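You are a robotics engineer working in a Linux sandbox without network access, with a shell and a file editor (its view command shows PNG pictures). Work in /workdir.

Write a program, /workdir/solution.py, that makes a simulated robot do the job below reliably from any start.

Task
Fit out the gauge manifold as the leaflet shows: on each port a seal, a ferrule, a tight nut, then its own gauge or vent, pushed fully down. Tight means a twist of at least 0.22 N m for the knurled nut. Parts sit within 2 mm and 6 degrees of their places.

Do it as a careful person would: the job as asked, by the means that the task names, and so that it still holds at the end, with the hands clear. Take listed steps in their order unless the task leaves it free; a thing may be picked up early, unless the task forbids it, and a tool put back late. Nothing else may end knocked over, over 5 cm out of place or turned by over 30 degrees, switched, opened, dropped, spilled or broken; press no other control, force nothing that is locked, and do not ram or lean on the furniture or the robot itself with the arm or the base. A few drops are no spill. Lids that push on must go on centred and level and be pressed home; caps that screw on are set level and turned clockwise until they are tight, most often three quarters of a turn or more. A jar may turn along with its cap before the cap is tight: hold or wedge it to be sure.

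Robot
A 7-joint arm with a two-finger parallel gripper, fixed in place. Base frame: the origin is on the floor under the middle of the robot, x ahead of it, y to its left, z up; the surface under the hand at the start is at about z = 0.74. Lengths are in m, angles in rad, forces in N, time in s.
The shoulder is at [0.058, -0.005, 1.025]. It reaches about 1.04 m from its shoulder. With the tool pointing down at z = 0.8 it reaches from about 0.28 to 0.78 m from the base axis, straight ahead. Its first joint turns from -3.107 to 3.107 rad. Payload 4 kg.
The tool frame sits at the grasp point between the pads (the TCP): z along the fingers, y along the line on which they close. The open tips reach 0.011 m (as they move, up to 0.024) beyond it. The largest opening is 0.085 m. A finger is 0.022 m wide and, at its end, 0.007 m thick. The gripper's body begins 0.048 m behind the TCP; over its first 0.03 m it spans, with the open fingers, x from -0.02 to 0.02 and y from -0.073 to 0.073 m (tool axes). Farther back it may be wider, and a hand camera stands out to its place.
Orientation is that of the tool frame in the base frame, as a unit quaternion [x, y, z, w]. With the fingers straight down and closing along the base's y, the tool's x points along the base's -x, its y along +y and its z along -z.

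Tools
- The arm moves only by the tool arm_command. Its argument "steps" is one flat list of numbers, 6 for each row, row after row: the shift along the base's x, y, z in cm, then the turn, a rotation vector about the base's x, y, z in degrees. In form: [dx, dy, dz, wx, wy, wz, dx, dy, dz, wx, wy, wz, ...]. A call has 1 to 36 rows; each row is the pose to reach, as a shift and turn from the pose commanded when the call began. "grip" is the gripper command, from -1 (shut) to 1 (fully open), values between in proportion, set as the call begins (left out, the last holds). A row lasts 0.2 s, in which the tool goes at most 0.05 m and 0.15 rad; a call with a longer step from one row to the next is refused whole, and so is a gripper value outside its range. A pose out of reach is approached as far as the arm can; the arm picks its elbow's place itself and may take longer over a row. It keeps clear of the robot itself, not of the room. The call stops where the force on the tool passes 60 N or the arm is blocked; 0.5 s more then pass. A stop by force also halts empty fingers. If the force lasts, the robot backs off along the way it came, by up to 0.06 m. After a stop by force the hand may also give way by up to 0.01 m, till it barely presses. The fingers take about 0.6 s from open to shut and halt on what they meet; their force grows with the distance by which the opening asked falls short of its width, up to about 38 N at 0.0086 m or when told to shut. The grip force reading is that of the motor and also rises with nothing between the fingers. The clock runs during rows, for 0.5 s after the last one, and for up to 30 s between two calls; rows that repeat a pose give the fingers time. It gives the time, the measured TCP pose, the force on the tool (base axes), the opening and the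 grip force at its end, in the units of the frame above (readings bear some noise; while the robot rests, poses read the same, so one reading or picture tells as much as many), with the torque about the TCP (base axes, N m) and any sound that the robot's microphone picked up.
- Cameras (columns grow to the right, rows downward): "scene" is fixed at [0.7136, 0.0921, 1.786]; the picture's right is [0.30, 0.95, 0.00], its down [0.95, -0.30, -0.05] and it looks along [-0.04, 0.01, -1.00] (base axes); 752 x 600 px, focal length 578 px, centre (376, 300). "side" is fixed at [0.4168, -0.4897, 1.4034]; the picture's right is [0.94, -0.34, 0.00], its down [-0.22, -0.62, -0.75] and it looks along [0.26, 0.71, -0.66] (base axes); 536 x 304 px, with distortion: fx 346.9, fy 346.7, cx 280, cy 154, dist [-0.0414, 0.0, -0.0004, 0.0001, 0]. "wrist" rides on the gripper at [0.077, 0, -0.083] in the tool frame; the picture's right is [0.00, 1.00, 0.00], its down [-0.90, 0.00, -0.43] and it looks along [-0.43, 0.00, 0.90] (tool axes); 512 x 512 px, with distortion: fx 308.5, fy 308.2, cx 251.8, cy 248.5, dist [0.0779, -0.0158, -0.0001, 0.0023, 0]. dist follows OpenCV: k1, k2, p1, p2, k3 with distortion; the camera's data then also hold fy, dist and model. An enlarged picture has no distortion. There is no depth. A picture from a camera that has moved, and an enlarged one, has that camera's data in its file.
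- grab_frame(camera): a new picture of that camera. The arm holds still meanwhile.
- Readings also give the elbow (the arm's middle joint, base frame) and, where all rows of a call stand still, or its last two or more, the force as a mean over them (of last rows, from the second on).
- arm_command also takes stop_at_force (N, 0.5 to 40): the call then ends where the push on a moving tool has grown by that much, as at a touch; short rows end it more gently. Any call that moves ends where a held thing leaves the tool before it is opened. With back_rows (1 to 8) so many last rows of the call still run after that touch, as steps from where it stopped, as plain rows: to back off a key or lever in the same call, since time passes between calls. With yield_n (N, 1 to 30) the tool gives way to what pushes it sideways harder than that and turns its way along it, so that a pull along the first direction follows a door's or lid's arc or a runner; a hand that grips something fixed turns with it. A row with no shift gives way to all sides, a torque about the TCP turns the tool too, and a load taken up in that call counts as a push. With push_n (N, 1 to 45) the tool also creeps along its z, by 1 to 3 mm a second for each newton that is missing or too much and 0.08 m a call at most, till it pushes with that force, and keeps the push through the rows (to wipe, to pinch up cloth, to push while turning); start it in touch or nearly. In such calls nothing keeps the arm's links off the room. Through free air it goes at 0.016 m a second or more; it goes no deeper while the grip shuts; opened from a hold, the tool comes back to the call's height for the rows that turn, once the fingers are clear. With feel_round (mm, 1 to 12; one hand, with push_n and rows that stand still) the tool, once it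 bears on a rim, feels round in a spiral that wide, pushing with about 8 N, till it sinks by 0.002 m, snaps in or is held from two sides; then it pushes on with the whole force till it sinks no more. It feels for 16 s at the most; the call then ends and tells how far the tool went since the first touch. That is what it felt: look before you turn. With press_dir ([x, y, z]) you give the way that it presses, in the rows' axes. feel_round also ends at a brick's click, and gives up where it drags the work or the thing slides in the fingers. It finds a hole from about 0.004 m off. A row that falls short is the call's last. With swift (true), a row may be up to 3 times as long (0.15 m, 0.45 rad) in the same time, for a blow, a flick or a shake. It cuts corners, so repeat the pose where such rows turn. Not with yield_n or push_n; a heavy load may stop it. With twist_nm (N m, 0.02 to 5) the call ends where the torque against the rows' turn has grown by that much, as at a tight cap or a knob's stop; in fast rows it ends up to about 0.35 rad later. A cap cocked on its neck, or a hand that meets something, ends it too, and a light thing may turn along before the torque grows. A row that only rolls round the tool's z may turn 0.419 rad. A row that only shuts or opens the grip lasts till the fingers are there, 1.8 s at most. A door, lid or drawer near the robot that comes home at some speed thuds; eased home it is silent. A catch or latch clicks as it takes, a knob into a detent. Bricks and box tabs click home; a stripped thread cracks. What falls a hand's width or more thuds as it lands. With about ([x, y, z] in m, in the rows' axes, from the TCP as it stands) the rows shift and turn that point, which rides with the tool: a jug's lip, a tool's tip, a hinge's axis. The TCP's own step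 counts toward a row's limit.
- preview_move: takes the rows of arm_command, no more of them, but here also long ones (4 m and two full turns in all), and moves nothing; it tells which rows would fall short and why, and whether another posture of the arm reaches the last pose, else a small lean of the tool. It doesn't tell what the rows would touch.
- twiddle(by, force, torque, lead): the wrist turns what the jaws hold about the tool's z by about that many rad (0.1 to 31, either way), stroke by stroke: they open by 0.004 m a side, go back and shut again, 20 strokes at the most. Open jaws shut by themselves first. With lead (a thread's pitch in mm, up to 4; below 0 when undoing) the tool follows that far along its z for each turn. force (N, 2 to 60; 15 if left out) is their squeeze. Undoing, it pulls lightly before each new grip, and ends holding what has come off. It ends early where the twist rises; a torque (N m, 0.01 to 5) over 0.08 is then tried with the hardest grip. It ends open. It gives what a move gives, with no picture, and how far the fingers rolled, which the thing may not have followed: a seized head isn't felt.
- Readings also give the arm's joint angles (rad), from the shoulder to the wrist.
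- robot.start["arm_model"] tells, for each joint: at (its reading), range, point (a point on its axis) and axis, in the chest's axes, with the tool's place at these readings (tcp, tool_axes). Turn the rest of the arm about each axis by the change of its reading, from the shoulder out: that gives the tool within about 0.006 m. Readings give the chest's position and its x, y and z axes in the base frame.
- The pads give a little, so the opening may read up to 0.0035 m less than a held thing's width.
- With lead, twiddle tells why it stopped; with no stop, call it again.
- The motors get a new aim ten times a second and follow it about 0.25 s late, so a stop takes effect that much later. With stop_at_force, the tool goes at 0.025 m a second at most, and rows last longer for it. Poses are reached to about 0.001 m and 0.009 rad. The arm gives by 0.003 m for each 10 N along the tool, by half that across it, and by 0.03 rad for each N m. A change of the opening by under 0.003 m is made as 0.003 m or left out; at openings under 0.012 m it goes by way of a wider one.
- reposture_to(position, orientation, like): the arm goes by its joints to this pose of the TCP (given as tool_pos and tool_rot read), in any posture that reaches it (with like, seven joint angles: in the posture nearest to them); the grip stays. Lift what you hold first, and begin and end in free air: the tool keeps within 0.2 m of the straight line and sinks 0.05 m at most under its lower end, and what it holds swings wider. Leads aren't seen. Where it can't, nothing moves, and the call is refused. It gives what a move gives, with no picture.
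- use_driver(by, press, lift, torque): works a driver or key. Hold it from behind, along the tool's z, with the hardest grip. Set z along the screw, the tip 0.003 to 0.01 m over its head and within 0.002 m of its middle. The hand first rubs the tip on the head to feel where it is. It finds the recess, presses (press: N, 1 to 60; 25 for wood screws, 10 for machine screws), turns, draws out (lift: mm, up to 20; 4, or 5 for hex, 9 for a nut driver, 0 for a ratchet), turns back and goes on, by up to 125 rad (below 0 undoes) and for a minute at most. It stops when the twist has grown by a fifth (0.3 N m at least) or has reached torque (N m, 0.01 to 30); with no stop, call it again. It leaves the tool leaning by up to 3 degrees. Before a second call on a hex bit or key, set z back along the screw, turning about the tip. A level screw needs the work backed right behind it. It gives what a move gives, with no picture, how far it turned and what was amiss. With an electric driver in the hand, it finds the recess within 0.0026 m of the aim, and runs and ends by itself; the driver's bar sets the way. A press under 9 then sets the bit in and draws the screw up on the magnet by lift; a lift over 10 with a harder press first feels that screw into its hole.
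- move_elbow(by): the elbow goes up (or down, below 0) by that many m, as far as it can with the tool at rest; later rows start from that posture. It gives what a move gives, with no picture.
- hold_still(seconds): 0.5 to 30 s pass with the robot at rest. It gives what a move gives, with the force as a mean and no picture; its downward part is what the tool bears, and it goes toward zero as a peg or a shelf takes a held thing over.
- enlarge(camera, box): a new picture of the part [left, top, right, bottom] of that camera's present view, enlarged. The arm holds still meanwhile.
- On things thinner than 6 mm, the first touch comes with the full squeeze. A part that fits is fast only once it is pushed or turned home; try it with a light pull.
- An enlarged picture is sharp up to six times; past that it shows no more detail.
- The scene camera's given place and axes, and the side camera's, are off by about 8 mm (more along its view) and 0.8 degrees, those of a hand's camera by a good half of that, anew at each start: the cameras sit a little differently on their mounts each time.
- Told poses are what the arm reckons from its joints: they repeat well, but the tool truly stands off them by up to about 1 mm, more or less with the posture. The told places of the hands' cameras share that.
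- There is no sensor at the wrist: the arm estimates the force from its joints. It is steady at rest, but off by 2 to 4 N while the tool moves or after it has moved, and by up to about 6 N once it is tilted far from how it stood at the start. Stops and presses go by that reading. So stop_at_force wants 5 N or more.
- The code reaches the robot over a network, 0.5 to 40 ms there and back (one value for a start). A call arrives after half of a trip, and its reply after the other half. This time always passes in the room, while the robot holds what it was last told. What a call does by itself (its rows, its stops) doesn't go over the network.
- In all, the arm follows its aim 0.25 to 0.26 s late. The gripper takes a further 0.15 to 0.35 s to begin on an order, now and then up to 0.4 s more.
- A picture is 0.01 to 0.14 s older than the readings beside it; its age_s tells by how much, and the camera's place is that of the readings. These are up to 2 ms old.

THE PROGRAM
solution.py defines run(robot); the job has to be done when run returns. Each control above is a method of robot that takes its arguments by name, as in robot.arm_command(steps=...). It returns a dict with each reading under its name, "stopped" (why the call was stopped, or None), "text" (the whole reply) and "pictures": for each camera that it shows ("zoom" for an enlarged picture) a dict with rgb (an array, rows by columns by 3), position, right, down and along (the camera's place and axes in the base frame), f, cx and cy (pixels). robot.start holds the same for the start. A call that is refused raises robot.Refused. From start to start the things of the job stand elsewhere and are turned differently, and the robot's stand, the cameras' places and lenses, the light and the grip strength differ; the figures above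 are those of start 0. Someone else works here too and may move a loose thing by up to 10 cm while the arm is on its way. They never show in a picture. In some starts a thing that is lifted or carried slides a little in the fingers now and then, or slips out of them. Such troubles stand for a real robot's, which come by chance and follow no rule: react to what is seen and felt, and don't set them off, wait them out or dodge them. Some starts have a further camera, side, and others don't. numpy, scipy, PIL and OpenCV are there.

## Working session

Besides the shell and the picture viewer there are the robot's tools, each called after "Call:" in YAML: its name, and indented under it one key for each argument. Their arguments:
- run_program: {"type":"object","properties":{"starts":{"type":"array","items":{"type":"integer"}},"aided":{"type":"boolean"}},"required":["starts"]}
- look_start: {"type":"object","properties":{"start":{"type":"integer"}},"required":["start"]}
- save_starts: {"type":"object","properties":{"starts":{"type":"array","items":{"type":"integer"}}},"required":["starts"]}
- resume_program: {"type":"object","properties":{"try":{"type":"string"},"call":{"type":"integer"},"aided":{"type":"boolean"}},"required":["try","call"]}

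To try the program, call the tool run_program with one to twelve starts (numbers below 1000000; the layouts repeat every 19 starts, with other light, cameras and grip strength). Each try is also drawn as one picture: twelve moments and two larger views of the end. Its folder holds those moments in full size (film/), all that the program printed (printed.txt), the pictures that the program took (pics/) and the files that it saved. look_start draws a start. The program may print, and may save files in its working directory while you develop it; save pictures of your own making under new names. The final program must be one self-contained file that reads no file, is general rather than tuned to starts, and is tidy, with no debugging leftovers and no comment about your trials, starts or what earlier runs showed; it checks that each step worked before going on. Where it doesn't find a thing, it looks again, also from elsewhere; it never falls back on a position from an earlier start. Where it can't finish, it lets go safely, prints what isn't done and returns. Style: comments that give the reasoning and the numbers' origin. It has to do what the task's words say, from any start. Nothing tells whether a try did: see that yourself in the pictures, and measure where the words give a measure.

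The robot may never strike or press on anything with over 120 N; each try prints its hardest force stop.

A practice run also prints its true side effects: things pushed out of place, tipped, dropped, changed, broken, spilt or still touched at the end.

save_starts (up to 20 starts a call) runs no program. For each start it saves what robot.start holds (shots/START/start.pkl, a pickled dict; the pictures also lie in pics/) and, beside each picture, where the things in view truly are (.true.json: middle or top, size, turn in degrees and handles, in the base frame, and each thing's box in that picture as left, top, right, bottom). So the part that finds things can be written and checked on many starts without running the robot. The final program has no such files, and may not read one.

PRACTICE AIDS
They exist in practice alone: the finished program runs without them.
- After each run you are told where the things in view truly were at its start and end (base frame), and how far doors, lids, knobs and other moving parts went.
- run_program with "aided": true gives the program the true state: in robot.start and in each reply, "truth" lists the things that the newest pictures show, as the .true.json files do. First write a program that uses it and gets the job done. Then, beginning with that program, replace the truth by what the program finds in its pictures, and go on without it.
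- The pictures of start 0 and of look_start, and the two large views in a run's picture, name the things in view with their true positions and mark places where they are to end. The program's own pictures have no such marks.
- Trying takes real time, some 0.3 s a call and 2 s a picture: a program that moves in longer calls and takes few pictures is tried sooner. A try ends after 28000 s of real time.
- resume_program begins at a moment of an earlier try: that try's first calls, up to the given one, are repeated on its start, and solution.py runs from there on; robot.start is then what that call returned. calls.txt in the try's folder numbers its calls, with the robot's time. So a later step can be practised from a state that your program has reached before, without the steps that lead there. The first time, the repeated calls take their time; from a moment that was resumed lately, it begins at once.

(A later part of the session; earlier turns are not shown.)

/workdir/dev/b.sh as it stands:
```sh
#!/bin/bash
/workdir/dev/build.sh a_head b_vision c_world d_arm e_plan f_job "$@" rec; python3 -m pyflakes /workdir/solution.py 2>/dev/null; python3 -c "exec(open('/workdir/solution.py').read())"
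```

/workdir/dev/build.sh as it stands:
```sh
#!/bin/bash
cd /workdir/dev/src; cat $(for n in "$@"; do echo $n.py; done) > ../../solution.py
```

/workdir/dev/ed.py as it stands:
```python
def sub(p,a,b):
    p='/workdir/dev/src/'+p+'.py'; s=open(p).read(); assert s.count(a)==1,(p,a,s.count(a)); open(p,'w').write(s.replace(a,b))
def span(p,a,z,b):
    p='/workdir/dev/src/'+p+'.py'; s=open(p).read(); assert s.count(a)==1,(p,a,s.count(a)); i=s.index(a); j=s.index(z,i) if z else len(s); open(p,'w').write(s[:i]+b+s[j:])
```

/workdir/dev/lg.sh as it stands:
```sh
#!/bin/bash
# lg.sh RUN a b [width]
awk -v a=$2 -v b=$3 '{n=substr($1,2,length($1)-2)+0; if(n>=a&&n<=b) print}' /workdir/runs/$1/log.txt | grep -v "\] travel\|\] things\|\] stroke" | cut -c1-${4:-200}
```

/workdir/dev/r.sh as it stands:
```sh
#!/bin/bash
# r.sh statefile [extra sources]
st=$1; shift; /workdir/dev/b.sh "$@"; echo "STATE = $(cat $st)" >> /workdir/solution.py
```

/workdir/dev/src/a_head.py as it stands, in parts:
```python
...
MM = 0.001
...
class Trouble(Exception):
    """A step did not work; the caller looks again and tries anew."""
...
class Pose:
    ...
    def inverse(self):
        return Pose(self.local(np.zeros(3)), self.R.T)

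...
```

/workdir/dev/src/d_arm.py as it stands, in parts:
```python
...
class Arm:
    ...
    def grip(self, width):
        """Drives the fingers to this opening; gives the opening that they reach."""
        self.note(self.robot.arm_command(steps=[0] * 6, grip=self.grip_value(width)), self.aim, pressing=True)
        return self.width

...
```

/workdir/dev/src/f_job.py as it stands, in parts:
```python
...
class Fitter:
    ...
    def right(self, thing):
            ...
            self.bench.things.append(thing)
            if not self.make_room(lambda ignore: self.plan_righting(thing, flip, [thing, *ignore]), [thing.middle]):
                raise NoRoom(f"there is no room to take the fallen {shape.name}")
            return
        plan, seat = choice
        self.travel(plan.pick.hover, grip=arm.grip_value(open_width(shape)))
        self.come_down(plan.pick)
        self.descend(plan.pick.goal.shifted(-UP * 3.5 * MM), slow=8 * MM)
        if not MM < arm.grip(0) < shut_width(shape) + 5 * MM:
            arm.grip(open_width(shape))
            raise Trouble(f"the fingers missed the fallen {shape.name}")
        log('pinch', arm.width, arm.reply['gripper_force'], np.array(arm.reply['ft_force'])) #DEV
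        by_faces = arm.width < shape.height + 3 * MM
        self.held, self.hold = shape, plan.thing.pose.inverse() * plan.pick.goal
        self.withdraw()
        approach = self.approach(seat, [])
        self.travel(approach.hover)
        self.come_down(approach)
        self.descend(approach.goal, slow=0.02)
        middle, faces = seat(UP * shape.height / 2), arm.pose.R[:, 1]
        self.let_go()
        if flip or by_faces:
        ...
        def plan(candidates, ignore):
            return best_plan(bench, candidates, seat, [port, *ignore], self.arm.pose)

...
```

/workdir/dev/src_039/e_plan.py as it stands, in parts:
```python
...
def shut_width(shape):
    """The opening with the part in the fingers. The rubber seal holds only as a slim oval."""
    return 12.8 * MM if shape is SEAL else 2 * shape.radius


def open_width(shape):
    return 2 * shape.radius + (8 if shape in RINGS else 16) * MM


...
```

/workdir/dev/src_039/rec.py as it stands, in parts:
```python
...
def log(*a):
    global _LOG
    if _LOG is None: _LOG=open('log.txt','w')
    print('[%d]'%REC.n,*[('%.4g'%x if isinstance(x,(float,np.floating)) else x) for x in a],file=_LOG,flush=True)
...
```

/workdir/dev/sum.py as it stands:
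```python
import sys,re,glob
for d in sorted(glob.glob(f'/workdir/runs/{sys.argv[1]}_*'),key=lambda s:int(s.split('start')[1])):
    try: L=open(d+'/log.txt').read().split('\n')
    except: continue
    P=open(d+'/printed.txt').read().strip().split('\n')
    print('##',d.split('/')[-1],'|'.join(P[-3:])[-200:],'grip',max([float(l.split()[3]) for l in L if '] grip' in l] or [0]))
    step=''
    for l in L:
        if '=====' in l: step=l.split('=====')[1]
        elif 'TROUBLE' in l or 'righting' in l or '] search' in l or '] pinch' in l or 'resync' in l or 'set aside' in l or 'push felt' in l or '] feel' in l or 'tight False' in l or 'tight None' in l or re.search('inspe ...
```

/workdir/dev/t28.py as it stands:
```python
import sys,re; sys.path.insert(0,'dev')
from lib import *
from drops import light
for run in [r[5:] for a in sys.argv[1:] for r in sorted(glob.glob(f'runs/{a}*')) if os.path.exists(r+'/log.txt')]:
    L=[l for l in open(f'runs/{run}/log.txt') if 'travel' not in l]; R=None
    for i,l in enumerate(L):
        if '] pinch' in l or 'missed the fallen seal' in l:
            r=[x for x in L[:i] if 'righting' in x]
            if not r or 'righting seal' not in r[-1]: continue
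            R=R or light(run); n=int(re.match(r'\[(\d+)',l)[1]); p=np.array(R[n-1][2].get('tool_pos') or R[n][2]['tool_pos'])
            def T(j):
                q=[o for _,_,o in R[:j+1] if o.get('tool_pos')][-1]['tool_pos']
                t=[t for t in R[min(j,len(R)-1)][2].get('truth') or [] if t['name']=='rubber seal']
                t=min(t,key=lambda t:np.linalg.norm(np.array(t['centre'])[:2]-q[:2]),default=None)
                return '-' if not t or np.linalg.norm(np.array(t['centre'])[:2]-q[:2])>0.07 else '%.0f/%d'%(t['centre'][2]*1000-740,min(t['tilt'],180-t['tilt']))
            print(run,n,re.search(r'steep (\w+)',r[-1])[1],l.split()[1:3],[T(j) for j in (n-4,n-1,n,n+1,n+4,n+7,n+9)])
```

```bash
cd /workdir; python3 - <<'E'
import sys; sys.path.insert(0,'dev')
from ed import *
span('f_job',"        if not MM < arm.grip(0) < shut_width(shape) + 5 * MM:","        self.held, self.hold = shape, plan.thing.pose.inverse() * plan.pick.goal",'''        by_faces = MM < arm.grip(0) < shape.height + 2 * MM
        log('pinch', arm.width, arm.reply['gripper_force'], np.array(arm.reply['ft_force'])) #DEV
        if not by_faces and not -1.7 * MM < arm.width - shut_width(shape) < 5 * MM:
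            arm.grip(open_width(shape))
            raise Trouble(f"the fingers have no proper hold of the fallen {shape.name}")
''')
E
grep -h "\] pinch" runs/03*/log.txt | awk '{printf "%.1f\n",$3*1000}' | sort -n | uniq -c | tr '\n' ' ' | tr -s ' '; dev/r.sh runs/038_start69/state_0060.txt x14
```

```text
 1 1.9 2 2.0 1 2.1 1 2.3 3 2.4 2 2.5 1 8.4 1 9.9 2 10.0 1 10.3 1 10.9 3 12.0 1 12.3 1 12.4 4 12.5 5 12.7 3 12.8 1 12.9 2 13.2 1 17.9 1 25.6 1 27.1 1 27.2 1 27.5 1 27.6 1 28.0 2 40.3 1 40.8 
```

Call:
resume_program:
  try: "038_start69"
  call: 75
  aided: true

```text
start 69: the program ran to its end; ended at 204 s after 41 calls; force stops 0; side effects: none; picture: runs/050_start69/film.png
truly, at the start (base frame, m): rubber seal middle [0.729, -0.082, 0.757], turned -74.0 degrees; brass ferrule middle [0.543, 0.226, 0.745], turned -26.0 degrees; thermal gauge middle [0.398, 0.524, 0.76], turned -121.0 degrees; rubber seal middle [0.712, -0.024, 0.757], turned -74.0 degrees; brass ferrule middle [0.695, 0.172, 0.745], turned 153.0 degrees; thermocouple gauge middle [0.373, 0.459, 0.793], turned -63.0 degrees; rubber seal middle [0.671, -0.098, 0.757], turned -74.0 degrees; brass ferrule middle [0.667, 0.41, 0.745], turned 112.0 degrees; cold cathode gauge middle [0.476, 0.417, 0.765], turned -116.0 degrees; rubber seal middle [0.655, -0.04, 0.757], turned -74.0 degrees; brass ferrule middle [0.455, 0.185, 0.745], turned 35.0 degrees; vent fitting middle [0.344, 0.621, 0.754], turned -162.0 degrees; knurled nut middle [0.517, 0.043, 0.749], turned -105.0 degrees; knurled nut middle [0.411, 0.349, 0.749], turned -148.0 degrees; knurled nut middle [0.651, 0.093, 0.749], turned -177.0 degrees; knurled nut middle [0.436, -0.048, 0.749], turned -61.0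 degrees
truly, at the end (base frame, m): rubber seal middle [0.729, -0.082, 0.757], turned -74.0 degrees; brass ferrule middle [0.543, 0.226, 0.745], turned -26.0 degrees; thermal gauge middle [0.398, 0.524, 0.76], turned -121.0 degrees; rubber seal middle [0.585, 0.22, 0.811], turned -70.0 degrees; brass ferrule middle [0.695, 0.172, 0.745], turned 153.0 degrees; thermocouple gauge middle [0.373, 0.459, 0.793], turned -63.0 degrees; brass ferrule middle [0.667, 0.41, 0.745], turned 112.0 degrees; cold cathode gauge middle [0.476, 0.417, 0.765], turned -116.0 degrees; rubber seal middle [0.585, 0.139, 0.811], turned -68.0 degrees; brass ferrule middle [0.455, 0.185, 0.745], turned 35.0 degrees; vent fitting middle [0.344, 0.621, 0.754], turned -162.0 degrees; knurled nut middle [0.517, 0.043, 0.749], turned -105.0 degrees; knurled nut middle [0.423, 0.3, 0.749], turned -147.0 degrees; knurled nut middle [0.651, 0.093, 0.749], turned -177.0 degrees; knurled nut middle [0.436, -0.048, 0.749], turned -61.0 degrees; leaflet middle [0.841, 0.347, 0.873], turned -91.0 degrees
Not done on port 1 from the end cap: ferrule, nut, tightening, vent fitting
Not done on port 2 from the end cap: ferrule, nut, tightening, cold cathode gauge
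Not done on port 3 from the end cap: seal, ferrule, nut, tightening, thermocouple gauge
Not done on port 4 from the end cap: seal, ferrule, nut, tightening, thermal gauge
calls 40 wall 101
```

```bash
cd /workdir; dev/lg.sh 050_start69 0 330 200 | grep -v "strays seal \[\]\|righting" | head -30; python3 dev/t28.py 050
```

```text
[2] ===== seal 1
[4] seal 0.5 0.1875
[4] inspect seal [0. 0. 6.]
[6] strays seal [(array([0.5832, 0.2236, 0.8151]), -157, np.True_)]
[9] descend [ 0.0129 -0.4663  0.1723] [ 1.  -0.3  0.1] 
[10] pinch 0.002 16.7 [-0.3 -2.2  2.2]
[14] descend [ 0.2     0.     13.2895] [ 0.9 -0.3 -0.8] stopped in row 13: the force on the tool changed by as much as was asked; the commanded pose now lies on the row's line, as far along as the too
[19] descend [-0.3418  0.0529 -0.5539] [ 1.2 -0.7  0. ] 
[22] plan seal [0.4109 0.2446 0.742 ] tilt 0 higher 0 room 12.69 25.57 cost 0.2814
[24] plan seal [0.4106 0.2445 0.742 ] tilt 0 higher 0 room 12.69 25.57 cost 0.2576
[26] measure seal [0.4103 0.244  0.74  ] [-0.2813 -0.5469  0.    ] 1.953 
[27] descend [0.2033 0.1396 0.1895] [ 1.  -1.1  0.6] 
[28] grip 0.0132 18.7 [ 0.9 -1.2  2.9]
[31] hold seal w 0.0132 [ 0.1   0.31 -0.  ] 3.793 | [0.02 0.27 0.  ] pitch 1.25 4.109 tilt 0.2545 TRUE [-1.2 -0.4 -0.1] tilt 0
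[32] port 1 port [ 0.3125 -0.025   0.    ] 4.626
[34] descend [-0.0956 -0.1502 -0.4   ] [ 1.1 -2.2 -0.6] 
[39] seal 1 0
[39] inspect seal [0. 0. 0.]
050_start69 10 True ['pinch', '0.002'] ['76/60', '76/60', '77/88', '139/90', '14/90', '13/90', '13/90']
```

```bash
cd /workdir; dev/b.sh; cp -r dev/src dev/src_051
```

```text
(no output)
```

Call:
run_program:
  starts: [109,110,111,112,113,114,115,116,117,118,119,120]
  aided: true

```text
start 109: the program ran to its end; ended at 1262 s after 644 calls; force stops 0; side effects: none; picture: runs/051_start109/film.png
truly, at the start (base frame, m): rubber seal middle [0.627, -0.187, 0.757], turned -93.0 degrees; brass ferrule middle [0.568, 0.089, 0.745], turned 124.0 degrees; thermal gauge middle [0.545, 0.254, 0.794], turned -43.0 degrees; rubber seal middle [0.63, -0.127, 0.757], turned -93.0 degrees; brass ferrule middle [0.519, 0.056, 0.745], turned 5.0 degrees; thermocouple gauge middle [0.558, 0.423, 0.793], turned -57.0 degrees; rubber seal middle [0.567, -0.184, 0.757], turned -93.0 degrees; brass ferrule middle [0.581, 0.349, 0.745], turned -104.0 degrees; cold cathode gauge middle [0.749, 0.149, 0.795], turned -83.0 degrees; rubber seal middle [0.57, -0.124, 0.757], turned -93.0 degrees; brass ferrule middle [0.854, 0.237, 0.745], turned -164.0 degrees; vent fitting middle [0.639, 0.261, 0.786], turned 131.0 degrees; knurled nut middle [0.493, -0.151, 0.749], turned 15.0 degrees; knurled nut middle [0.47, -0.275, 0.749], turned 122.0 degrees; knurled nut middle [0.75, -0.144, 0.749], turned 36.0 degrees; knurled nut middle [0.561, -0.261, 0.749], turned -123.0 degrees
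truly, at the end (base frame, m): rubber seal middle [0.484, 0.139, 0.742], turned -166.0 degrees; brass ferrule middle [0.685, 0.02, 0.817], turned 123.0 degrees; thermal gauge middle [0.545, 0.254, 0.794], turned -43.0 degrees; rubber seal middle [0.685, 0.02, 0.81], turned -93.0 degrees; brass ferrule middle [0.685, -0.06, 0.817], turned 5.0 degrees; thermocouple gauge middle [0.433, 0.193, 0.756], turned -1.0 degrees; rubber seal middle [0.685, -0.06, 0.81], turned -101.0 degrees; brass ferrule middle [0.685, 0.1, 0.817], turned -135.0 degrees; cold cathode gauge middle [0.685, 0.02, 0.851], turned -93.0 degrees; brass ferrule middle [0.854, 0.237, 0.745], turned -164.0 degrees; vent fitting middle [0.685, -0.06, 0.842], turned 134.0 degrees; knurled nut middle [0.685, 0.02, 0.817], turned 26.0 degrees; knurled nut middle [0.47, -0.275, 0.749], turned 122.0 degrees; knurled nut middle [0.685, -0.06, 0.817], turned 10.0 degrees; knurled nut middle [0.685, 0.1, 0.817], turned -126.0 degrees; seal board middle [0.599, -0.155, 0.747], turned -93.0 degrees
Not done on port 3 from the end cap: thermocouple gauge
Not done on port 4 from the end cap: seal, ferrule, nut, tightening, thermal gauge
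calls 644 wall 1394

start 110: the program ran to its end; ended at 997 s after 503 calls; force stops 0; side effects: none; picture: runs/051_start110/film.png
truly, at the start (base frame, m): rubber seal middle [0.727, -0.2, 0.757], turned -99.0 degrees; brass ferrule middle [0.55, -0.07, 0.745], turned -33.0 degrees; thermal gauge middle [0.64, 0.527, 0.794], turned -82.0 degrees; rubber seal middle [0.736, -0.141, 0.757], turned -99.0 degrees; brass ferrule middle [0.563, 0.08, 0.745], turned -140.0 degrees; thermocouple gauge middle [0.575, 0.234, 0.793], turned -18.0 degrees; rubber seal middle [0.668, -0.191, 0.757], turned -99.0 degrees; brass ferrule middle [0.766, 0.222, 0.745], turned 42.0 degrees; cold cathode gauge middle [0.755, 0.303, 0.795], turned -104.0 degrees; rubber seal middle [0.677, -0.132, 0.757], turned -99.0 degrees; brass ferrule middle [0.483, 0.323, 0.745], turned -24.0 degrees; vent fitting middle [0.495, 0.424, 0.786], turned 6.0 degrees; knurled nut middle [0.461, -0.043, 0.749], turned 99.0 degrees; knurled nut middle [0.633, 0.099, 0.749], turned -66.0 degrees; knurled nut middle [0.554, -0.154, 0.749], turned 163.0 degrees; knurled nut middle [0.566, 0.001, 0.749], turned -30.0 degrees
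truly, at the end (base frame, m): brass ferrule middle [0.685, 0.07, 0.817], turned -41.0 degrees; thermal gauge middle [0.685, 0.23, 0.85], turned -102.0 degrees; brass ferrule middle [0.685, -0.01, 0.817], turned -140.0 degrees; thermocouple gauge middle [0.685, 0.15, 0.849], turned -28.0 degrees; rubber seal middle [0.685, 0.23, 0.81], turned -90.0 degrees; brass ferrule middle [0.685, 0.23, 0.817], turned 32.0 degrees; cold cathode gauge middle [0.685, 0.07, 0.851], turned -103.0 degrees; rubber seal middle [0.685, 0.07, 0.81], turned -98.0 degrees; brass ferrule middle [0.685, 0.15, 0.817], turned -25.0 degrees; vent fitting middle [0.685, -0.01, 0.842], turned -25.0 degrees; knurled nut middle [0.685, 0.23, 0.817], turned 103.0 degrees; knurled nut middle [0.685, -0.01, 0.817], turned -64.0 degrees; knurled nut middle [0.685, 0.15, 0.817], turned 143.0 degrees; knurled nut middle [0.685, 0.07, 0.817], turned -53.0 degrees; leaflet middle [0.917, 0.014, 0.873], turned -93.0 degrees; seal board middle [0.702, -0.166, 0.747], turned -99.0 degrees
calls 503 wall 1135

start 111: the program ran to its end; ended at 1027 s after 497 calls; force stops 0; side effects: none; picture: runs/051_start111/film.png
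truly, at the start (base frame, m): rubber seal middle [0.665, -0.076, 0.757], turned -58.0 degrees; brass ferrule middle [0.416, 0.224, 0.745], turned 170.0 degrees; thermal gauge middle [0.473, 0.514, 0.794], turned -101.0 degrees; rubber seal middle [0.633, -0.025, 0.757], turned -58.0 degrees; brass ferrule middle [0.684, 0.231, 0.745], turned 63.0 degrees; thermocouple gauge middle [0.544, 0.392, 0.793], turned 31.0 degrees; rubber seal middle [0.614, -0.108, 0.757], turned -58.0 degrees; brass ferrule middle [0.572, 0.231, 0.745], turned 33.0 degrees; cold cathode gauge middle [0.531, 0.313, 0.795], turned 143.0 degrees; rubber seal middle [0.582, -0.057, 0.757], turned -58.0 degrees; brass ferrule middle [0.464, 0.267, 0.745], turned 166.0 degrees; vent fitting middle [0.591, 0.636, 0.786], turned -7.0 degrees; knurled nut middle [0.484, 0.087, 0.749], turned 70.0 degrees; knurled nut middle [0.549, 0.148, 0.749], turned -99.0 degrees; knurled nut middle [0.468, -0.142, 0.749], turned -74.0 degrees; knurled nut middle [0.501, -0.05, 0.749], turned 3.0 degrees
truly, at the end (base frame, m): rubber seal middle [0.635, 0.17, 0.81], turned -59.0 degrees; brass ferrule middle [0.635, 0.33, 0.817], turned 168.0 degrees; thermal gauge middle [0.635, 0.33, 0.85], turned -100.0 degrees; rubber seal middle [0.635, 0.329, 0.81], turned -60.0 degrees; brass ferrule middle [0.635, 0.09, 0.817], turned 62.0 degrees; thermocouple gauge middle [0.635, 0.25, 0.849], turned 10.0 degrees; rubber seal middle [0.635, 0.25, 0.81], turned -67.0 degrees; brass ferrule middle [0.635, 0.25, 0.817], turned 52.0 degrees; cold cathode gauge middle [0.635, 0.17, 0.851], turned 143.0 degrees; rubber seal middle [0.635, 0.09, 0.81], turned -64.0 degrees; brass ferrule middle [0.635, 0.17, 0.817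], turned 165.0 degrees; vent fitting middle [0.635, 0.09, 0.842], turned -7.0 degrees; knurled nut middle [0.635, 0.25, 0.817], turned 87.0 degrees; knurled nut middle [0.635, 0.09, 0.817], turned -95.0 degrees; knurled nut middle [0.635, 0.33, 0.817], turned -72.0 degrees; knurled nut middle [0.635, 0.17, 0.817], turned -20.0 degrees
calls 497 wall 1211

start 112: the program ran to its end; ended at 1043 s after 578 calls; force stops 1, the hardest at 60 N; side effects: vm nut3 on the floor; picture: runs/051_start112/film.png
truly, at the start (base frame, m): rubber seal middle [0.617, -0.231, 0.757], turned -76.0 degrees; brass ferrule middle [0.533, 0.052, 0.745], turned -138.0 degrees; thermal gauge middle [0.483, 0.49, 0.794], turned 121.0 degrees; rubber seal middle [0.603, -0.173, 0.757], turned -76.0 degrees; brass ferrule middle [0.678, 0.031, 0.745], turned -115.0 degrees; thermocouple gauge middle [0.667, 0.264, 0.793], turned 170.0 degrees; rubber seal middle [0.559, -0.245, 0.757], turned -76.0 degrees; brass ferrule middle [0.651, 0.107, 0.745], turned -83.0 degrees; cold cathode gauge middle [0.386, 0.378, 0.795], turned 75.0 degrees; rubber seal middle [0.545, -0.187, 0.757], turned -76.0 degrees; brass ferrule middle [0.444, -0.05, 0.745], turned -47.0 degrees; vent fitting middle [0.442, 0.145, 0.786], turned -105.0 degrees; knurled nut middle [0.407, -0.122, 0.749], turned -1.0 degrees; knurled nut middle [0.675, 0.201, 0.749], turned 51.0 degrees; knurled nut middle [0.76, -0.244, 0.749], turned 58.0 degrees; knurled nut middle [0.502, -0.322, 0.749], turned 78.0 degrees
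truly, at the end (base frame, m): 
Not done on port 4 from the end cap: nut, tightening, thermal gauge
calls 578 wall 1177

start 113: the program ran to its end; ended at 1473 s after 654 calls; force stops 0; side effects: none; picture: runs/051_start113/film.png
truly, at the start (base frame, m): rubber seal middle [0.701, -0.187, 0.757], turned -102.0 degrees; brass ferrule middle [0.516, 0.282, 0.745], turned 55.0 degrees; thermal gauge middle [0.877, 0.398, 0.794], turned 172.0 degrees; rubber seal middle [0.713, -0.129, 0.757], turned -102.0 degrees; brass ferrule middle [0.473, 0.198, 0.745], turned 87.0 degrees; thermocouple gauge middle [0.717, 0.548, 0.793], turned -31.0 degrees; rubber seal middle [0.642, -0.175, 0.757], turned -102.0 degrees; brass ferrule middle [0.484, 0.392, 0.745], turned 139.0 degrees; cold cathode gauge middle [0.564, 0.197, 0.795], turned -106.0 degrees; rubber seal middle [0.655, -0.117, 0.757], turned -102.0 degrees; brass ferrule middle [0.805, 0.418, 0.745], turned 121.0 degrees; vent fitting middle [0.722, 0.137, 0.786], turned -58.0 degrees; knurled nut middle [0.579, 0.106, 0.749], turned 151.0 degrees; knurled nut middle [0.791, -0.284, 0.749], turned 143.0 degrees; knurled nut middle [0.567, -0.133, 0.749], turned 129.0 degrees; knurled nut middle [0.507, 0.058, 0.749], turned 46.0 degrees
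truly, at the end (base frame, m): rubber seal middle [0.685, 0.07, 0.81], turned -98.0 degrees; brass ferrule middle [0.685, 0.07, 0.817], turned 56.0 degrees; thermal gauge middle [0.685, 0.23, 0.85], turned -168.0 degrees; brass ferrule middle [0.685, 0.15, 0.817], turned 36.0 degrees; thermocouple gauge middle [0.717, 0.548, 0.793], turned -31.0 degrees; rubber seal middle [0.685, -0.01, 0.81], turned -97.0 degrees; brass ferrule middle [0.685, -0.01, 0.817], turned 128.0 degrees; cold cathode gauge middle [0.564, 0.197, 0.795], turned -106.0 degrees; rubber seal middle [0.685, 0.23, 0.81], turned -103.0 degrees; brass ferrule middle [0.685, 0.23, 0.817], turned 91.0 degrees; vent fitting middle [0.487, 0.391, 0.786], turned -48.0 degrees; knurled nut middle [0.685, 0.07, 0.817], turned 129.0 degrees; knurled nut middle [0.685, 0.23, 0.817], turned -174.0 degrees; knurled nut middle [0.685, -0.01, 0.817], turned 114.0 degrees; knurled nut middle [0.685, 0.15, 0.817], turned 27.0 degrees; gauge holder middle [0.695, 0.41, 0.754], turned -90.0 degrees
Not done on port 1 from the end cap: tightening, vent fitting
Not done on port 2 from the end cap: tightening, cold cathode gauge
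Not done on port 3 from the end cap: tightening, thermocouple gauge
calls 654 wall 1882

start 114: the program ran to its end; ended at 975 s after 509 calls; force stops 0; side effects: none; picture: runs/051_start114/film.png
truly, at the start (base frame, m): rubber seal middle [0.741, -0.128, 0.757], turned -98.0 degrees; brass ferrule middle [0.728, 0.135, 0.745], turned 113.0 degrees; thermal gauge middle [0.585, 0.206, 0.794], turned 79.0 degrees; rubber seal middle [0.749, -0.069, 0.757], turned -98.0 degrees; brass ferrule middle [0.511, 0.061, 0.745], turned -15.0 degrees; thermocouple gauge middle [0.634, 0.291, 0.793], turned 178.0 degrees; rubber seal middle [0.682, -0.12, 0.757], turned -98.0 degrees; brass ferrule middle [0.571, 0.437, 0.745], turned 134.0 degrees; cold cathode gauge middle [0.795, 0.562, 0.795], turned -150.0 degrees; rubber seal middle [0.69, -0.061, 0.757], turned -98.0 degrees; brass ferrule middle [0.554, 0.274, 0.745], turned 85.0 degrees; vent fitting middle [0.812, 0.394, 0.786], turned 4.0 degrees; knurled nut middle [0.581, 0.083, 0.749], turned 25.0 degrees; knurled nut middle [0.777, 0.028, 0.749], turned -146.0 degrees; knurled nut middle [0.786, 0.149, 0.749], turned -101.0 degrees; knurled nut middle [0.575, -0.137, 0.749], turned -13.0 degrees
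truly, at the end (base frame, m): rubber seal middle [0.685, 0.2, 0.81], turned -89.0 degrees; thermal gauge middle [0.685, 0.28, 0.85], turned 79.0 degrees; rubber seal middle [0.685, 0.04, 0.81], turned -101.0 degrees; brass ferrule middle [0.685, 0.12, 0.817], turned -18.0 degrees; thermocouple gauge middle [0.685, 0.2, 0.849], turned 179.0 degrees; rubber seal middle [0.685, 0.12, 0.81], turned -92.0 degrees; brass ferrule middle [0.685, 0.04, 0.817], turned 124.0 degrees; cold cathode gauge middle [0.685, 0.12, 0.851], turned -120.0 degrees; brass ferrule middle [0.685, 0.2, 0.817], turned 115.0 degrees; vent fitting middle [0.685, 0.04, 0.842], turned 13.0 degrees; knurled nut middle [0.685, 0.04, 0.817], turned 3.0 degrees; knurled nut middle [0.685, 0.28, 0.817], turned -116.0 degrees; knurled nut middle [0.685, 0.2, 0.817], turned -113.0 degrees; knurled nut middle [0.685, 0.12, 0.817], turned -6.0 degrees; leaflet middle [0.964, 0.121, 0.873], turned -78.0 degrees; seal board middle [0.715, -0.094, 0.747], turned -98.0 degrees
calls 509 wall 1150

start 115: the program ran to its end; ended at 923 s after 456 calls; force stops 0; side effects: none; picture: runs/051_start115/film.png
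truly, at the start (base frame, m): rubber seal middle [0.644, -0.123, 0.757], turned -124.0 degrees; brass ferrule middle [0.633, 0.076, 0.745], turned -145.0 degrees; thermal gauge middle [0.671, 0.284, 0.794], turned 43.0 degrees; rubber seal middle [0.678, -0.073, 0.757], turned -124.0 degrees; brass ferrule middle [0.687, 0.142, 0.745], turned -100.0 degrees; thermocouple gauge middle [0.766, 0.567, 0.793], turned 91.0 degrees; rubber seal middle [0.595, -0.089, 0.757], turned -124.0 degrees; brass ferrule middle [0.452, 0.607, 0.745], turned 88.0 degrees; cold cathode gauge middle [0.625, 0.462, 0.795], turned -105.0 degrees; rubber seal middle [0.629, -0.039, 0.757], turned -124.0 degrees; brass ferrule middle [0.418, 0.119, 0.745], turned -125.0 degrees; vent fitting middle [0.402, 0.415, 0.786], turned 146.0 degrees; knurled nut middle [0.474, 0.449, 0.749], turned -63.0 degrees; knurled nut middle [0.496, 0.269, 0.749], turned -69.0 degrees; knurled nut middle [0.459, -0.074, 0.749], turned -170.0 degrees; knurled nut middle [0.423, 0.013, 0.749], turned 77.0 degrees
truly, at the end (base frame, m): thermal gauge middle [0.585, 0.38, 0.85], turned 43.0 degrees; brass ferrule middle [0.585, 0.14, 0.817], turned -101.0 degrees; thermocouple gauge middle [0.585, 0.3, 0.849], turned 34.0 degrees; brass ferrule middle [0.585, 0.3, 0.817], turned 87.0 degrees; cold cathode gauge middle [0.585, 0.22, 0.851], turned -105.0 degrees; brass ferrule middle [0.585, 0.38, 0.817], turned -124.0 degrees; vent fitting middle [0.585, 0.14, 0.842], turned 135.0 degrees; knurled nut middle [0.585, 0.22, 0.817], turned -121.0 degrees; knurled nut middle [0.585, 0.14, 0.817], turned -67.0 degrees; knurled nut middle [0.585, 0.38, 0.817], turned 166.0 degrees; knurled nut middle [0.585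, 0.3, 0.817], turned 58.0 degrees; leaflet middle [0.853, 0.21, 0.873], turned -98.0 degrees; gauge holder middle [0.595, 0.56, 0.754], turned -90.0 degrees
calls 456 wall 1074

start 116: the program ran to its end; ended at 975 s after 474 calls; force stops 0; side effects: none; picture: runs/051_start116/film.png
truly, at the start (base frame, m): rubber seal middle [0.702, -0.128, 0.757], turned -98.0 degrees; brass ferrule middle [0.422, 0.264, 0.745], turned 147.0 degrees; thermal gauge middle [0.691, 0.646, 0.794], turned 3.0 degrees; rubber seal middle [0.711, -0.069, 0.757], turned -98.0 degrees; brass ferrule middle [0.572, -0.065, 0.745], turned 161.0 degrees; thermocouple gauge middle [0.518, 0.265, 0.793], turned 33.0 degrees; rubber seal middle [0.643, -0.12, 0.757], turned -98.0 degrees; brass ferrule middle [0.468, 0.203, 0.745], turned 25.0 degrees; cold cathode gauge middle [0.809, 0.632, 0.795], turned 105.0 degrees; rubber seal middle [0.651, -0.06, 0.757], turned -98.0 degrees; brass ferrule middle [0.553, 0.412, 0.745], turned 172.0 degrees; vent fitting middle [0.542, 0.216, 0.754], turned 111.0 degrees; knurled nut middle [0.58, 0.026, 0.749], turned 101.0 degrees; knurled nut middle [0.726, 0.014, 0.749], turned 23.0 degrees; knurled nut middle [0.495, 0.12, 0.749], turned 173.0 degrees; knurled nut middle [0.542, -0.195, 0.749], turned 93.0 degrees
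truly, at the end (base frame, m): brass ferrule middle [0.636, 0.33, 0.817], turned 147.0 degrees; thermal gauge middle [0.635, 0.33, 0.85], turned 43.0 degrees; brass ferrule middle [0.635, 0.17, 0.817], turned 161.0 degrees; thermocouple gauge middle [0.635, 0.25, 0.849], turned 52.0 degrees; brass ferrule middle [0.635, 0.25, 0.817], turned 26.0 degrees; cold cathode gauge middle [0.635, 0.17, 0.851], turned 156.0 degrees; rubber seal middle [0.635, 0.09, 0.81], turned -90.0 degrees; brass ferrule middle [0.635, 0.09, 0.817], turned 170.0 degrees; vent fitting middle [0.635, 0.09, 0.842], turned 71.0 degrees; knurled nut middle [0.635, 0.33, 0.817], turned 100.0 degrees; knurled nut middle [0.635, 0.09, 0.817], turned -1.0 degrees; knurled nut middle [0.635, 0.17, 0.817], turned 160.0 degrees; knurled nut middle [0.635, 0.25, 0.817], turned 72.0 degrees; seal board middle [0.677, -0.094, 0.747], turned -98.0 degrees; leaflet middle [0.881, 0.272, 0.873], turned -89.0 degrees
calls 474 wall 1100

start 117: the program ran to its end; ended at 927 s after 456 calls; force stops 0; side effects: none; picture: runs/051_start117/film.png
truly, at the start (base frame, m): rubber seal middle [0.357, -0.568, 0.757], turned -114.0 degrees; brass ferrule middle [0.44, -0.596, 0.745], turned -49.0 degrees; thermal gauge middle [0.844, -0.1, 0.794], turned 40.0 degrees; rubber seal middle [0.381, -0.514, 0.757], turned -114.0 degrees; brass ferrule middle [0.663, -0.26, 0.745], turned -14.0 degrees; thermocouple gauge middle [0.506, -0.257, 0.793], turned -128.0 degrees; rubber seal middle [0.302, -0.544, 0.757], turned -114.0 degrees; brass ferrule middle [0.503, -0.17, 0.745], turned 84.0 degrees; cold cathode gauge middle [0.614, -0.118, 0.795], turned -138.0 degrees; rubber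 seal middle [0.326, -0.489, 0.757], turned -114.0 degrees; brass ferrule middle [0.677, 0.014, 0.745], turned 135.0 degrees; vent fitting middle [0.6, -0.395, 0.786], turned -26.0 degrees; knurled nut middle [0.475, -0.321, 0.749], turned 120.0 degrees; knurled nut middle [0.403, -0.253, 0.749], turned -31.0 degrees; knurled nut middle [0.344, -0.369, 0.749], turned 110.0 degrees; knurled nut middle [0.256, -0.398, 0.749], turned -4.0 degrees
truly, at the end (base frame, m): brass ferrule middle [0.498, -0.4, 0.817], turned -18.0 degrees; thermal gauge middle [0.612, -0.286, 0.85], turned 19.0 degrees; brass ferrule middle [0.612, -0.286, 0.817], turned -55.0 degrees; thermocouple gauge middle [0.555, -0.343, 0.849], turned -138.0 degrees; brass ferrule middle [0.442, -0.456, 0.817], turned 84.0 degrees; cold cathode gauge middle [0.499, -0.4, 0.851], turned -138.0 degrees; brass ferrule middle [0.555, -0.343, 0.817], turned 136.0 degrees; vent fitting middle [0.442, -0.456, 0.842], turned -30.0 degrees; knurled nut middle [0.499, -0.399, 0.817], turned 101.0 degrees; knurled nut middle [0.612, -0.286, 0.817], turned -54.0 degrees; knurled nut middle [0.442, -0.456, 0.817], turned 78.0 degrees; knurled nut middle [0.555, -0.343, 0.817], turned -9.0 degrees; gauge holder middle [0.746, -0.166, 0.754], turned -135.0 degrees; leaflet middle [0.671, -0.588, 0.873], turned -141.0 degrees
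calls 456 wall 1064

start 118: the program ran to its end; ended at 960 s after 469 calls; force stops 0; side effects: none; picture: runs/051_start118/film.png
truly, at the start (base frame, m): rubber seal middle [0.579, -0.179, 0.757], turned -79.0 degrees; brass ferrule middle [0.411, 0.183, 0.745], turned 1.0 degrees; thermal gauge middle [0.39, 0.252, 0.794], turned -89.0 degrees; rubber seal middle [0.568, -0.12, 0.757], turned -79.0 degrees; brass ferrule middle [0.688, 0.05, 0.745], turned -10.0 degrees; thermocouple gauge middle [0.471, 0.529, 0.793], turned 74.0 degrees; rubber seal middle [0.52, -0.19, 0.757], turned -79.0 degrees; brass ferrule middle [0.354, 0.002, 0.745], turned -81.0 degrees; cold cathode gauge middle [0.56, 0.429, 0.795], turned 167.0 degrees; rubber seal middle [0.509, -0.131, 0.757], turned -79.0 degrees; brass ferrule middle [0.436, 0.057, 0.745], turned -11.0 degrees; vent fitting middle [0.491, 0.051, 0.786], turned -114.0 degrees; knurled nut middle [0.425, -0.111, 0.749], turned -78.0 degrees; knurled nut middle [0.682, -0.07, 0.749], turned -85.0 degrees; knurled nut middle [0.489, 0.174, 0.749], turned 140.0 degrees; knurled nut middle [0.479, -0.035, 0.749], turned -76.0 degrees
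truly, at the end (base frame, m): rubber seal middle [0.585, 0.07, 0.81], turned -80.0 degrees; brass ferrule middle [0.585, 0.07, 0.817], turned -63.0 degrees; thermal gauge middle [0.585, 0.23, 0.85], turned -106.0 degrees; rubber seal middle [0.585, 0.23, 0.81], turned -78.0 degrees; brass ferrule middle [0.585, -0.01, 0.817], turned -21.0 degrees; thermocouple gauge middle [0.585, 0.15, 0.849], turned 84.0 degrees; rubber seal middle [0.585, 0.15, 0.81], turned -79.0 degrees; brass ferrule middle [0.585, 0.15, 0.817], turned -77.0 degrees; cold cathode gauge middle [0.585, 0.07, 0.851], turned 166.0 degrees; rubber seal middle [0.585, -0.01, 0.81], turned -79.0 degrees; brass ferrule middle [0.585, 0.23, 0.817], turned -11.0 degrees; vent fitting middle [0.585, -0.01, 0.842], turned -110.0 degrees; knurled nut middle [0.585, 0.23, 0.817], turned -77.0 degrees; knurled nut middle [0.585, 0.07, 0.817], turned -75.0 degrees; knurled nut middle [0.585, -0.01, 0.817], turned -179.0 degrees; knurled nut middle [0.585, 0.15, 0.817], turned -69.0 degrees
calls 469 wall 1146

start 119: the program ran to its end; ended at 1004 s after 493 calls; force stops 0; side effects: none; picture: runs/051_start119/film.png
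truly, at the start (base frame, m): rubber seal middle [0.684, -0.02, 0.757], turned -67.0 degrees; brass ferrule middle [0.518, 0.404, 0.745], turned -134.0 degrees; thermal gauge middle [0.499, 0.314, 0.794], turned -74.0 degrees; rubber seal middle [0.661, 0.035, 0.757], turned -67.0 degrees; brass ferrule middle [0.674, 0.223, 0.745], turned -33.0 degrees; thermocouple gauge middle [0.73, 0.253, 0.793], turned -19.0 degrees; rubber seal middle [0.629, -0.044, 0.757], turned -67.0 degrees; brass ferrule middle [0.61, 0.686, 0.745], turned 123.0 degrees; cold cathode gauge middle [0.484, 0.513, 0.795], turned -116.0 degrees; rubber seal middle [0.605, 0.011, 0.757], turned -67.0 degrees; brass ferrule middle [0.755, 0.587, 0.745], turned -171.0 degrees; vent fitting middle [0.421, 0.324, 0.786], turned 111.0 degrees; knurled nut middle [0.686, 0.116, 0.749], turned -146.0 degrees; knurled nut middle [0.517, -0.073, 0.749], turned 29.0 degrees; knurled nut middle [0.477, 0.194, 0.749], turned -145.0 degrees; knurled nut middle [0.692, -0.133, 0.749], turned 149.0 degrees
truly, at the end (base frame, m): brass ferrule middle [0.635, 0.14, 0.817], turned -115.0 degrees; thermal gauge middle [0.635, 0.38, 0.85], turned -71.0 degrees; thermocouple gauge middle [0.635, 0.3, 0.849], turned -1.0 degrees; brass ferrule middle [0.635, 0.22, 0.817], turned 143.0 degrees; cold cathode gauge middle [0.635, 0.22, 0.851], turned -146.0 degrees; brass ferrule middle [0.635, 0.38, 0.817], turned 157.0 degrees; vent fitting middle [0.635, 0.14, 0.842], turned 110.0 degrees; knurled nut middle [0.635, 0.38, 0.817], turned -165.0 degrees; knurled nut middle [0.635, 0.3, 0.817], turned 32.0 degrees; knurled nut middle [0.635, 0.14, 0.817], turned -170.0 degrees; knurled nut middle [0.635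, 0.22, 0.817], turned 124.0 degrees; leaflet middle [0.877, 0.264, 0.873], turned -90.0 degrees; gauge holder middle [0.645, 0.56, 0.754], turned -90.0 degrees; seal board middle [0.645, -0.003, 0.747], turned -67.0 degrees
calls 493 wall 1145

start 120: the program ran to its end; ended at 1039 s after 505 calls; force stops 0; side effects: none; picture: runs/051_start120/film.png
truly, at the start (base frame, m): rubber seal middle [0.689, -0.144, 0.757], turned -88.0 degrees; brass ferrule middle [0.441, 0.326, 0.745], turned -93.0 degrees; thermal gauge middle [0.497, 0.139, 0.794], turned -160.0 degrees; rubber seal middle [0.687, -0.084, 0.757], turned -88.0 degrees; brass ferrule middle [0.529, 0.355, 0.745], turned 4.0 degrees; thermocouple gauge middle [0.457, 0.38, 0.793], turned 127.0 degrees; rubber seal middle [0.629, -0.146, 0.757], turned -88.0 degrees; brass ferrule middle [0.583, 0.217, 0.745], turned 151.0 degrees; cold cathode gauge middle [0.832, 0.526, 0.795], turned 167.0 degrees; rubber seal middle [0.627, -0.086, 0.757], turned -88.0 degrees; brass ferrule middle [0.724, 0.374, 0.745], turned 67.0 degrees; vent fitting middle [0.479, 0.223, 0.786], turned -152.0 degrees; knurled nut middle [0.725, 0.162, 0.749], turned -108.0 degrees; knurled nut middle [0.526, -0.117, 0.749], turned 66.0 degrees; knurled nut middle [0.581, 0.033, 0.749], turned -144.0 degrees; knurled nut middle [0.673, -0.013, 0.749], turned 13.0 degrees
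truly, at the end (base frame, m): rubber seal middle [0.635, 0.33, 0.81], turned -81.0 degrees; brass ferrule middle [0.635, 0.33, 0.817], turned -143.0 degrees; thermal gauge middle [0.635, 0.33, 0.85], turned -158.0 degrees; rubber seal middle [0.635, 0.17, 0.81], turned -91.0 degrees; brass ferrule middle [0.635, 0.09, 0.817], turned 2.0 degrees; thermocouple gauge middle [0.635, 0.25, 0.849], turned 107.0 degrees; rubber seal middle [0.635, 0.25, 0.81], turned -78.0 degrees; brass ferrule middle [0.635, 0.17, 0.817], turned 151.0 degrees; cold cathode gauge middle [0.635, 0.17, 0.851], turned -113.0 degrees; rubber seal middle [0.635, 0.09, 0.81], turned -93.0 degrees; brass ferrule middle [0.635, 0.25, 0.817], turned 66.0 degrees; vent fitting middle [0.635, 0.09, 0.842], turned -152.0 degrees; knurled nut middle [0.635, 0.09, 0.817], turned -144.0 degrees; knurled nut middle [0.635, 0.25, 0.817], turned 49.0 degrees; knurled nut middle [0.635, 0.17, 0.817], turned -172.0 degrees; knurled nut middle [0.635, 0.33, 0.817], turned 52.0 degrees
calls 505 wall 1190
```

```bash
cd /workdir; python3 dev/sum.py 051 | grep -v righting | cut -c1-200; python3 dev/drops.py 051 | cut -c1-200
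```

```text
## 051_start109 Not done on port 3 from the end cap: thermocouple gauge|Not done on port 4 from the end cap: seal, ferrule, nut, tightening, thermal gauge|calls 644 wall 1394 grip 20.2
    [49] search [] []
    seal 3 [123] pinch 0.0316 19.1 [-3.5 -3.2 -0.7]
    seal 3 [124] TROUBLE the fingers have no proper hold of the fallen seal
    seal 3 [135] pinch 0.032 19.7 [-2.  -2.   0.5]
    seal 3 [136] TROUBLE the fingers have no proper hold of the fallen seal
    seal 3 [147] pinch 0.0312 19.1 [-2.1 -1.9  3. ]
    seal 3 [148] TROUBLE the fingers have no proper hold of the fallen seal
    seal 3 [159] pinch 0.0328 19.3 [0.  0.3 0. ]
    seal 3 [160] TROUBLE the fingers have no proper hold of the fallen seal
    seal 3 [171] pinch 0.0328 19.6 [ 0.5  1.7 -0.3]
    seal 3 [172] TROUBLE the fingers have no proper hold of the fallen seal
    seal 3 [183] pinch 0.0328 19.6 [ 0.3  1.4 -0.7]
    seal 3 [184] TROUBLE the fingers have no proper hold of the fallen seal
    seal 3 [195] pinch 0.0328 19.4 [-0.2  3.7  0.4]
    seal 3 [196] TROUBLE the fingers have no proper hold of the fallen seal
    seal 3 [207] pinch 0.0324 19.6 [0.2 2.  0.4]
    seal 3 [208] TROUBLE the fingers have no proper hold of the fallen seal
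    seal 3 [219] pinch 0.0328 20 [-0.2  1.7 -1.1]
    seal 3 [220] TROUBLE the fingers have no proper hold of the fallen seal
    seal 3 [231] pinch 0.0324 20.3 [-0.2  2.3 -1.9]
    seal 3 [232] TROUBLE the fingers have no proper hold of the fallen seal
    seal 3 [243] pinch 0.0324 20.1 [-0.8  2.5 -1.1]
    seal 3 [244] TROUBLE the fingers have no proper hold of the fallen seal
    ferrule 0 [295] search [] [('seal', array([0.6831, 0.1767, 0.8178]))]
    ferrule 0 [301] pinch 0.002 15 [-0.9 -1.9  1.2]
    thermocouple gauge 2 [568] TROUBLE stopped in row 9: the held thing left the tool; the commanded pose is now the measured one
    thermocouple gauge 2 [573] inspect thermocouple gauge None
    thermocouple gauge 2 [593] search ['thermocouple gauge'] []
    thermocouple gauge 2 [593] TROUBLE no loose thermocouple gauge is to be seen
    thermocouple gauge 2 [597] inspect thermocouple gauge None
    thermocouple gauge 2 [617] search ['thermocouple gauge'] []
    thermocouple gauge 2 [617] TROUBLE no loose thermocouple gauge is to be seen
    thermocouple gauge 2 [621] inspect thermocouple gauge None
    thermocouple gauge 2 [641] search ['thermocouple gauge'] []
    thermocouple gauge 2 [641] TROUBLE no loose thermocouple gauge is to be seen
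## 051_start110 calls 503 wall 1135 grip 31.7
    [51] search ['vent fitting'] []
    ferrule 1 [140] TROUBLE the ferrule does not lie as it seemed to
    vent fitting 0 [466] inspect vent fitting None
    vent fitting 0 [482] search [] []
## 051_start111 calls 497 wall 1211 grip 32.5
    [45] search [] []
## 051_start112 Not done on port 4 from the end cap: nut, tightening, thermal gauge|calls 578 wall 1177 grip 42.6
    [51] search ['cold cathode gauge'] []
    ferrule 2 [162] TROUBLE stopped in row 5: the held thing left the tool; the commanded pose is now the measured one
    ferrule 2 [173] TROUBLE stopped in row 5: the held thing left the tool; the commanded pose is now the measured one
    ferrule 2 [178] inspect ferrule None
    ferrule 2 [233] search ['cold cathode gauge'] [('ferrule', array([0.508 , 0.0509, 0.7454]))]
    ferrule 2 [239] pinch 0.01 42.7 [-0.2 -0.3 -0.3]
    nut 1 [344] TROUBLE stopped in row 8: the held thing left the tool; the commanded pose is now the measured one
    nut 2 [412] feel [-0.587  -0.4256  3.7606] stopped in row 2: it sank and bears again, or is held from two sides; the
    nut 2 [412] TROUBLE the nut does not go in
    nut 3 [461] TROUBLE stopped in row 10: the arm was blocked (hand on something outside); the commanded pose is now th
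    nut 3 [470] TROUBLE there is no nut where one seemed to be
    nut 3 [475] TROUBLE there is no nut where one seemed to be
    nut 3 [480] TROUBLE stopped in row 8: the arm was blocked (hand on something outside); the commanded pose is now the
    nut 3 [484] TROUBLE stopped in row 9: the force on the tool passed its limit at 60 N (the readings are from after th
    nut 3 [491] TROUBLE stopped in row 11: the arm was blocked (hand on something outside); the commanded pose is now th
    nut 3 [495] TROUBLE stopped in row 11: the arm was blocked (hand on something outside); the commanded pose is now th
    nut 3 [508] TROUBLE there is no nut where one seemed to be
    thermocouple gauge 2 [515] TROUBLE there is no nut where one seemed to be
## 051_start113 Not done on port 2 from the end cap: tightening, cold cathode gauge|Not done on port 3 from the end cap: tightening, thermocouple gauge|calls 654 wall 1882 grip 29.8
    [31] search [] []
    ferrule 3 [167] set aside vent fitting [0.7217 0.1353 0.7861] [0.4852 0.3895 0.7401] False
    tightening 0 [233] tight False
    tightening 0 [259] tight False
    tightening 0 [285] tight False
    tightening 0 [311] tight False
    tightening 1 [363] tight False
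    tightening 1 [389] tight False
    tightening 1 [415] tight False
    tightening 1 [441] tight False
    tightening 2 [493] tight False
    tightening 2 [519] tight False
    tightening 2 [545] tight False
    tightening 2 [571] tight False
    nut 3 [578] TROUBLE stopped in row 5: the held thing left the tool; the commanded pose is now the measured one
## 051_start114 calls 509 wall 1150 grip 42.0
    [31] search [] []
## 051_start115 calls 456 wall 1074 grip 32.7
    [31] search [] []
## 051_start116 calls 474 wall 1100 grip 24.8
    [37] search [] []
    nut 0 [179] TROUBLE the nut does not lie as it seemed to
## 051_start117 calls 456 wall 1064 grip 29.6
    [31] search [] []
## 051_start118 calls 469 wall 1146 grip 28.1
    [31] search [] []
    ferrule 1 [123] TROUBLE stopped in row 9: the held thing left the tool; the commanded pose is now the measured one
    thermocouple gauge 2 [460] feel [-1.8461 -1.1866 -0.9701] None
## 051_start119 calls 493 wall 1145 grip 29.0
    [39] search [] []
    ferrule 0 [114] TROUBLE stopped in row 9: the held thing left the tool; the commanded pose is now the measured one
    nut 1 [241] TROUBLE the nut does not lie as it seemed to
    nut 1 [247] TROUBLE there is no nut where one seemed to be
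    nut 2 [314] feel [-0.6973  0.0691  3.4301] stopped in row 2: it sank and bears again, or is held from two sides; the
    nut 2 [314] TROUBLE the nut does not go in
## 051_start120 calls 505 wall 1190 grip 28.0
    [31] search [] []
    seal 3 [105] pinch 0.002 22.5 [1.1 1.8 4.7]
    ferrule 0 [138] TROUBLE the ferrule does not lie as it seemed to
051_start109 568 thermocouple t 4.7 calls 2 from [0.557 0.421 0.824] to [0.649 0.168 0.947] w 0.0316 16.0 -> 0.0228 stopped in row 9:
       568 [([0.611, 0.188, 0.758], 82)]
       569 [([0.458, 0.192, 0.756], 90)]
       570 [([0.433, 0.193, 0.756], 90)]
051_start112 162 ferrule t 1.3 calls 1 from [ 0.446 -0.05   0.769] to [ 0.447 -0.051  0.808] w 0.0269 34.2 -> 0.018 stopped in row 5:
       162 [([0.454, -0.043, 0.745], 0)]
051_start112 173 ferrule t 3.8 calls 2 from [ 0.455 -0.043  0.769] to [0.537 0.074 0.898] w 0.0272 38.4 -> 0.0196 stopped in row 5:
       173 [([0.513, 0.048, 0.754], 90)]
051_start112 344 nut t 1.9 calls 1 from [ 0.502 -0.322  0.765] to [ 0.503 -0.323  0.881] w 0.0405 42.1 -> 0.0299 stopped in row 8:
051_start112 481 nut t 50.8 calls 26 from [0.584 0.1   0.832] to [0.738 0.69  0.834] w 0.0491 0.1 -> 0.05 stopped in row 1:
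051_start112 492 nut t 74.3 calls 37 from [0.584 0.1   0.832] to [0.738 0.69  0.831] w 0.0491 0.1 -> 0.0508 stopped in row 1:
051_start113 578 nut t 1.5 calls 1 from [ 0.79  -0.286  0.768] to [ 0.786 -0.285  0.811] w 0.0408 24.0 -> 0.0321 stopped in row 5:
       578 [([0.789, -0.286, 0.749], 0)]
051_start118 123 ferrule t 2.1 calls 1 from [0.414 0.183 0.77 ] to [0.423 0.179 0.893] w 0.0273 24.1 -> 0.0185 stopped in row 9:
       123 [([0.412, 0.169, 0.745], 179)]
051_start119 114 ferrule t 2.3 calls 1 from [0.518 0.404 0.767] to [0.519 0.405 0.89 ] w 0.0273 27.9 -> 0.0165 stopped in row 9:
       114 [([0.506, 0.404, 0.747], 3)]
       115 [([0.507, 0.404, 0.745], 0)]
```

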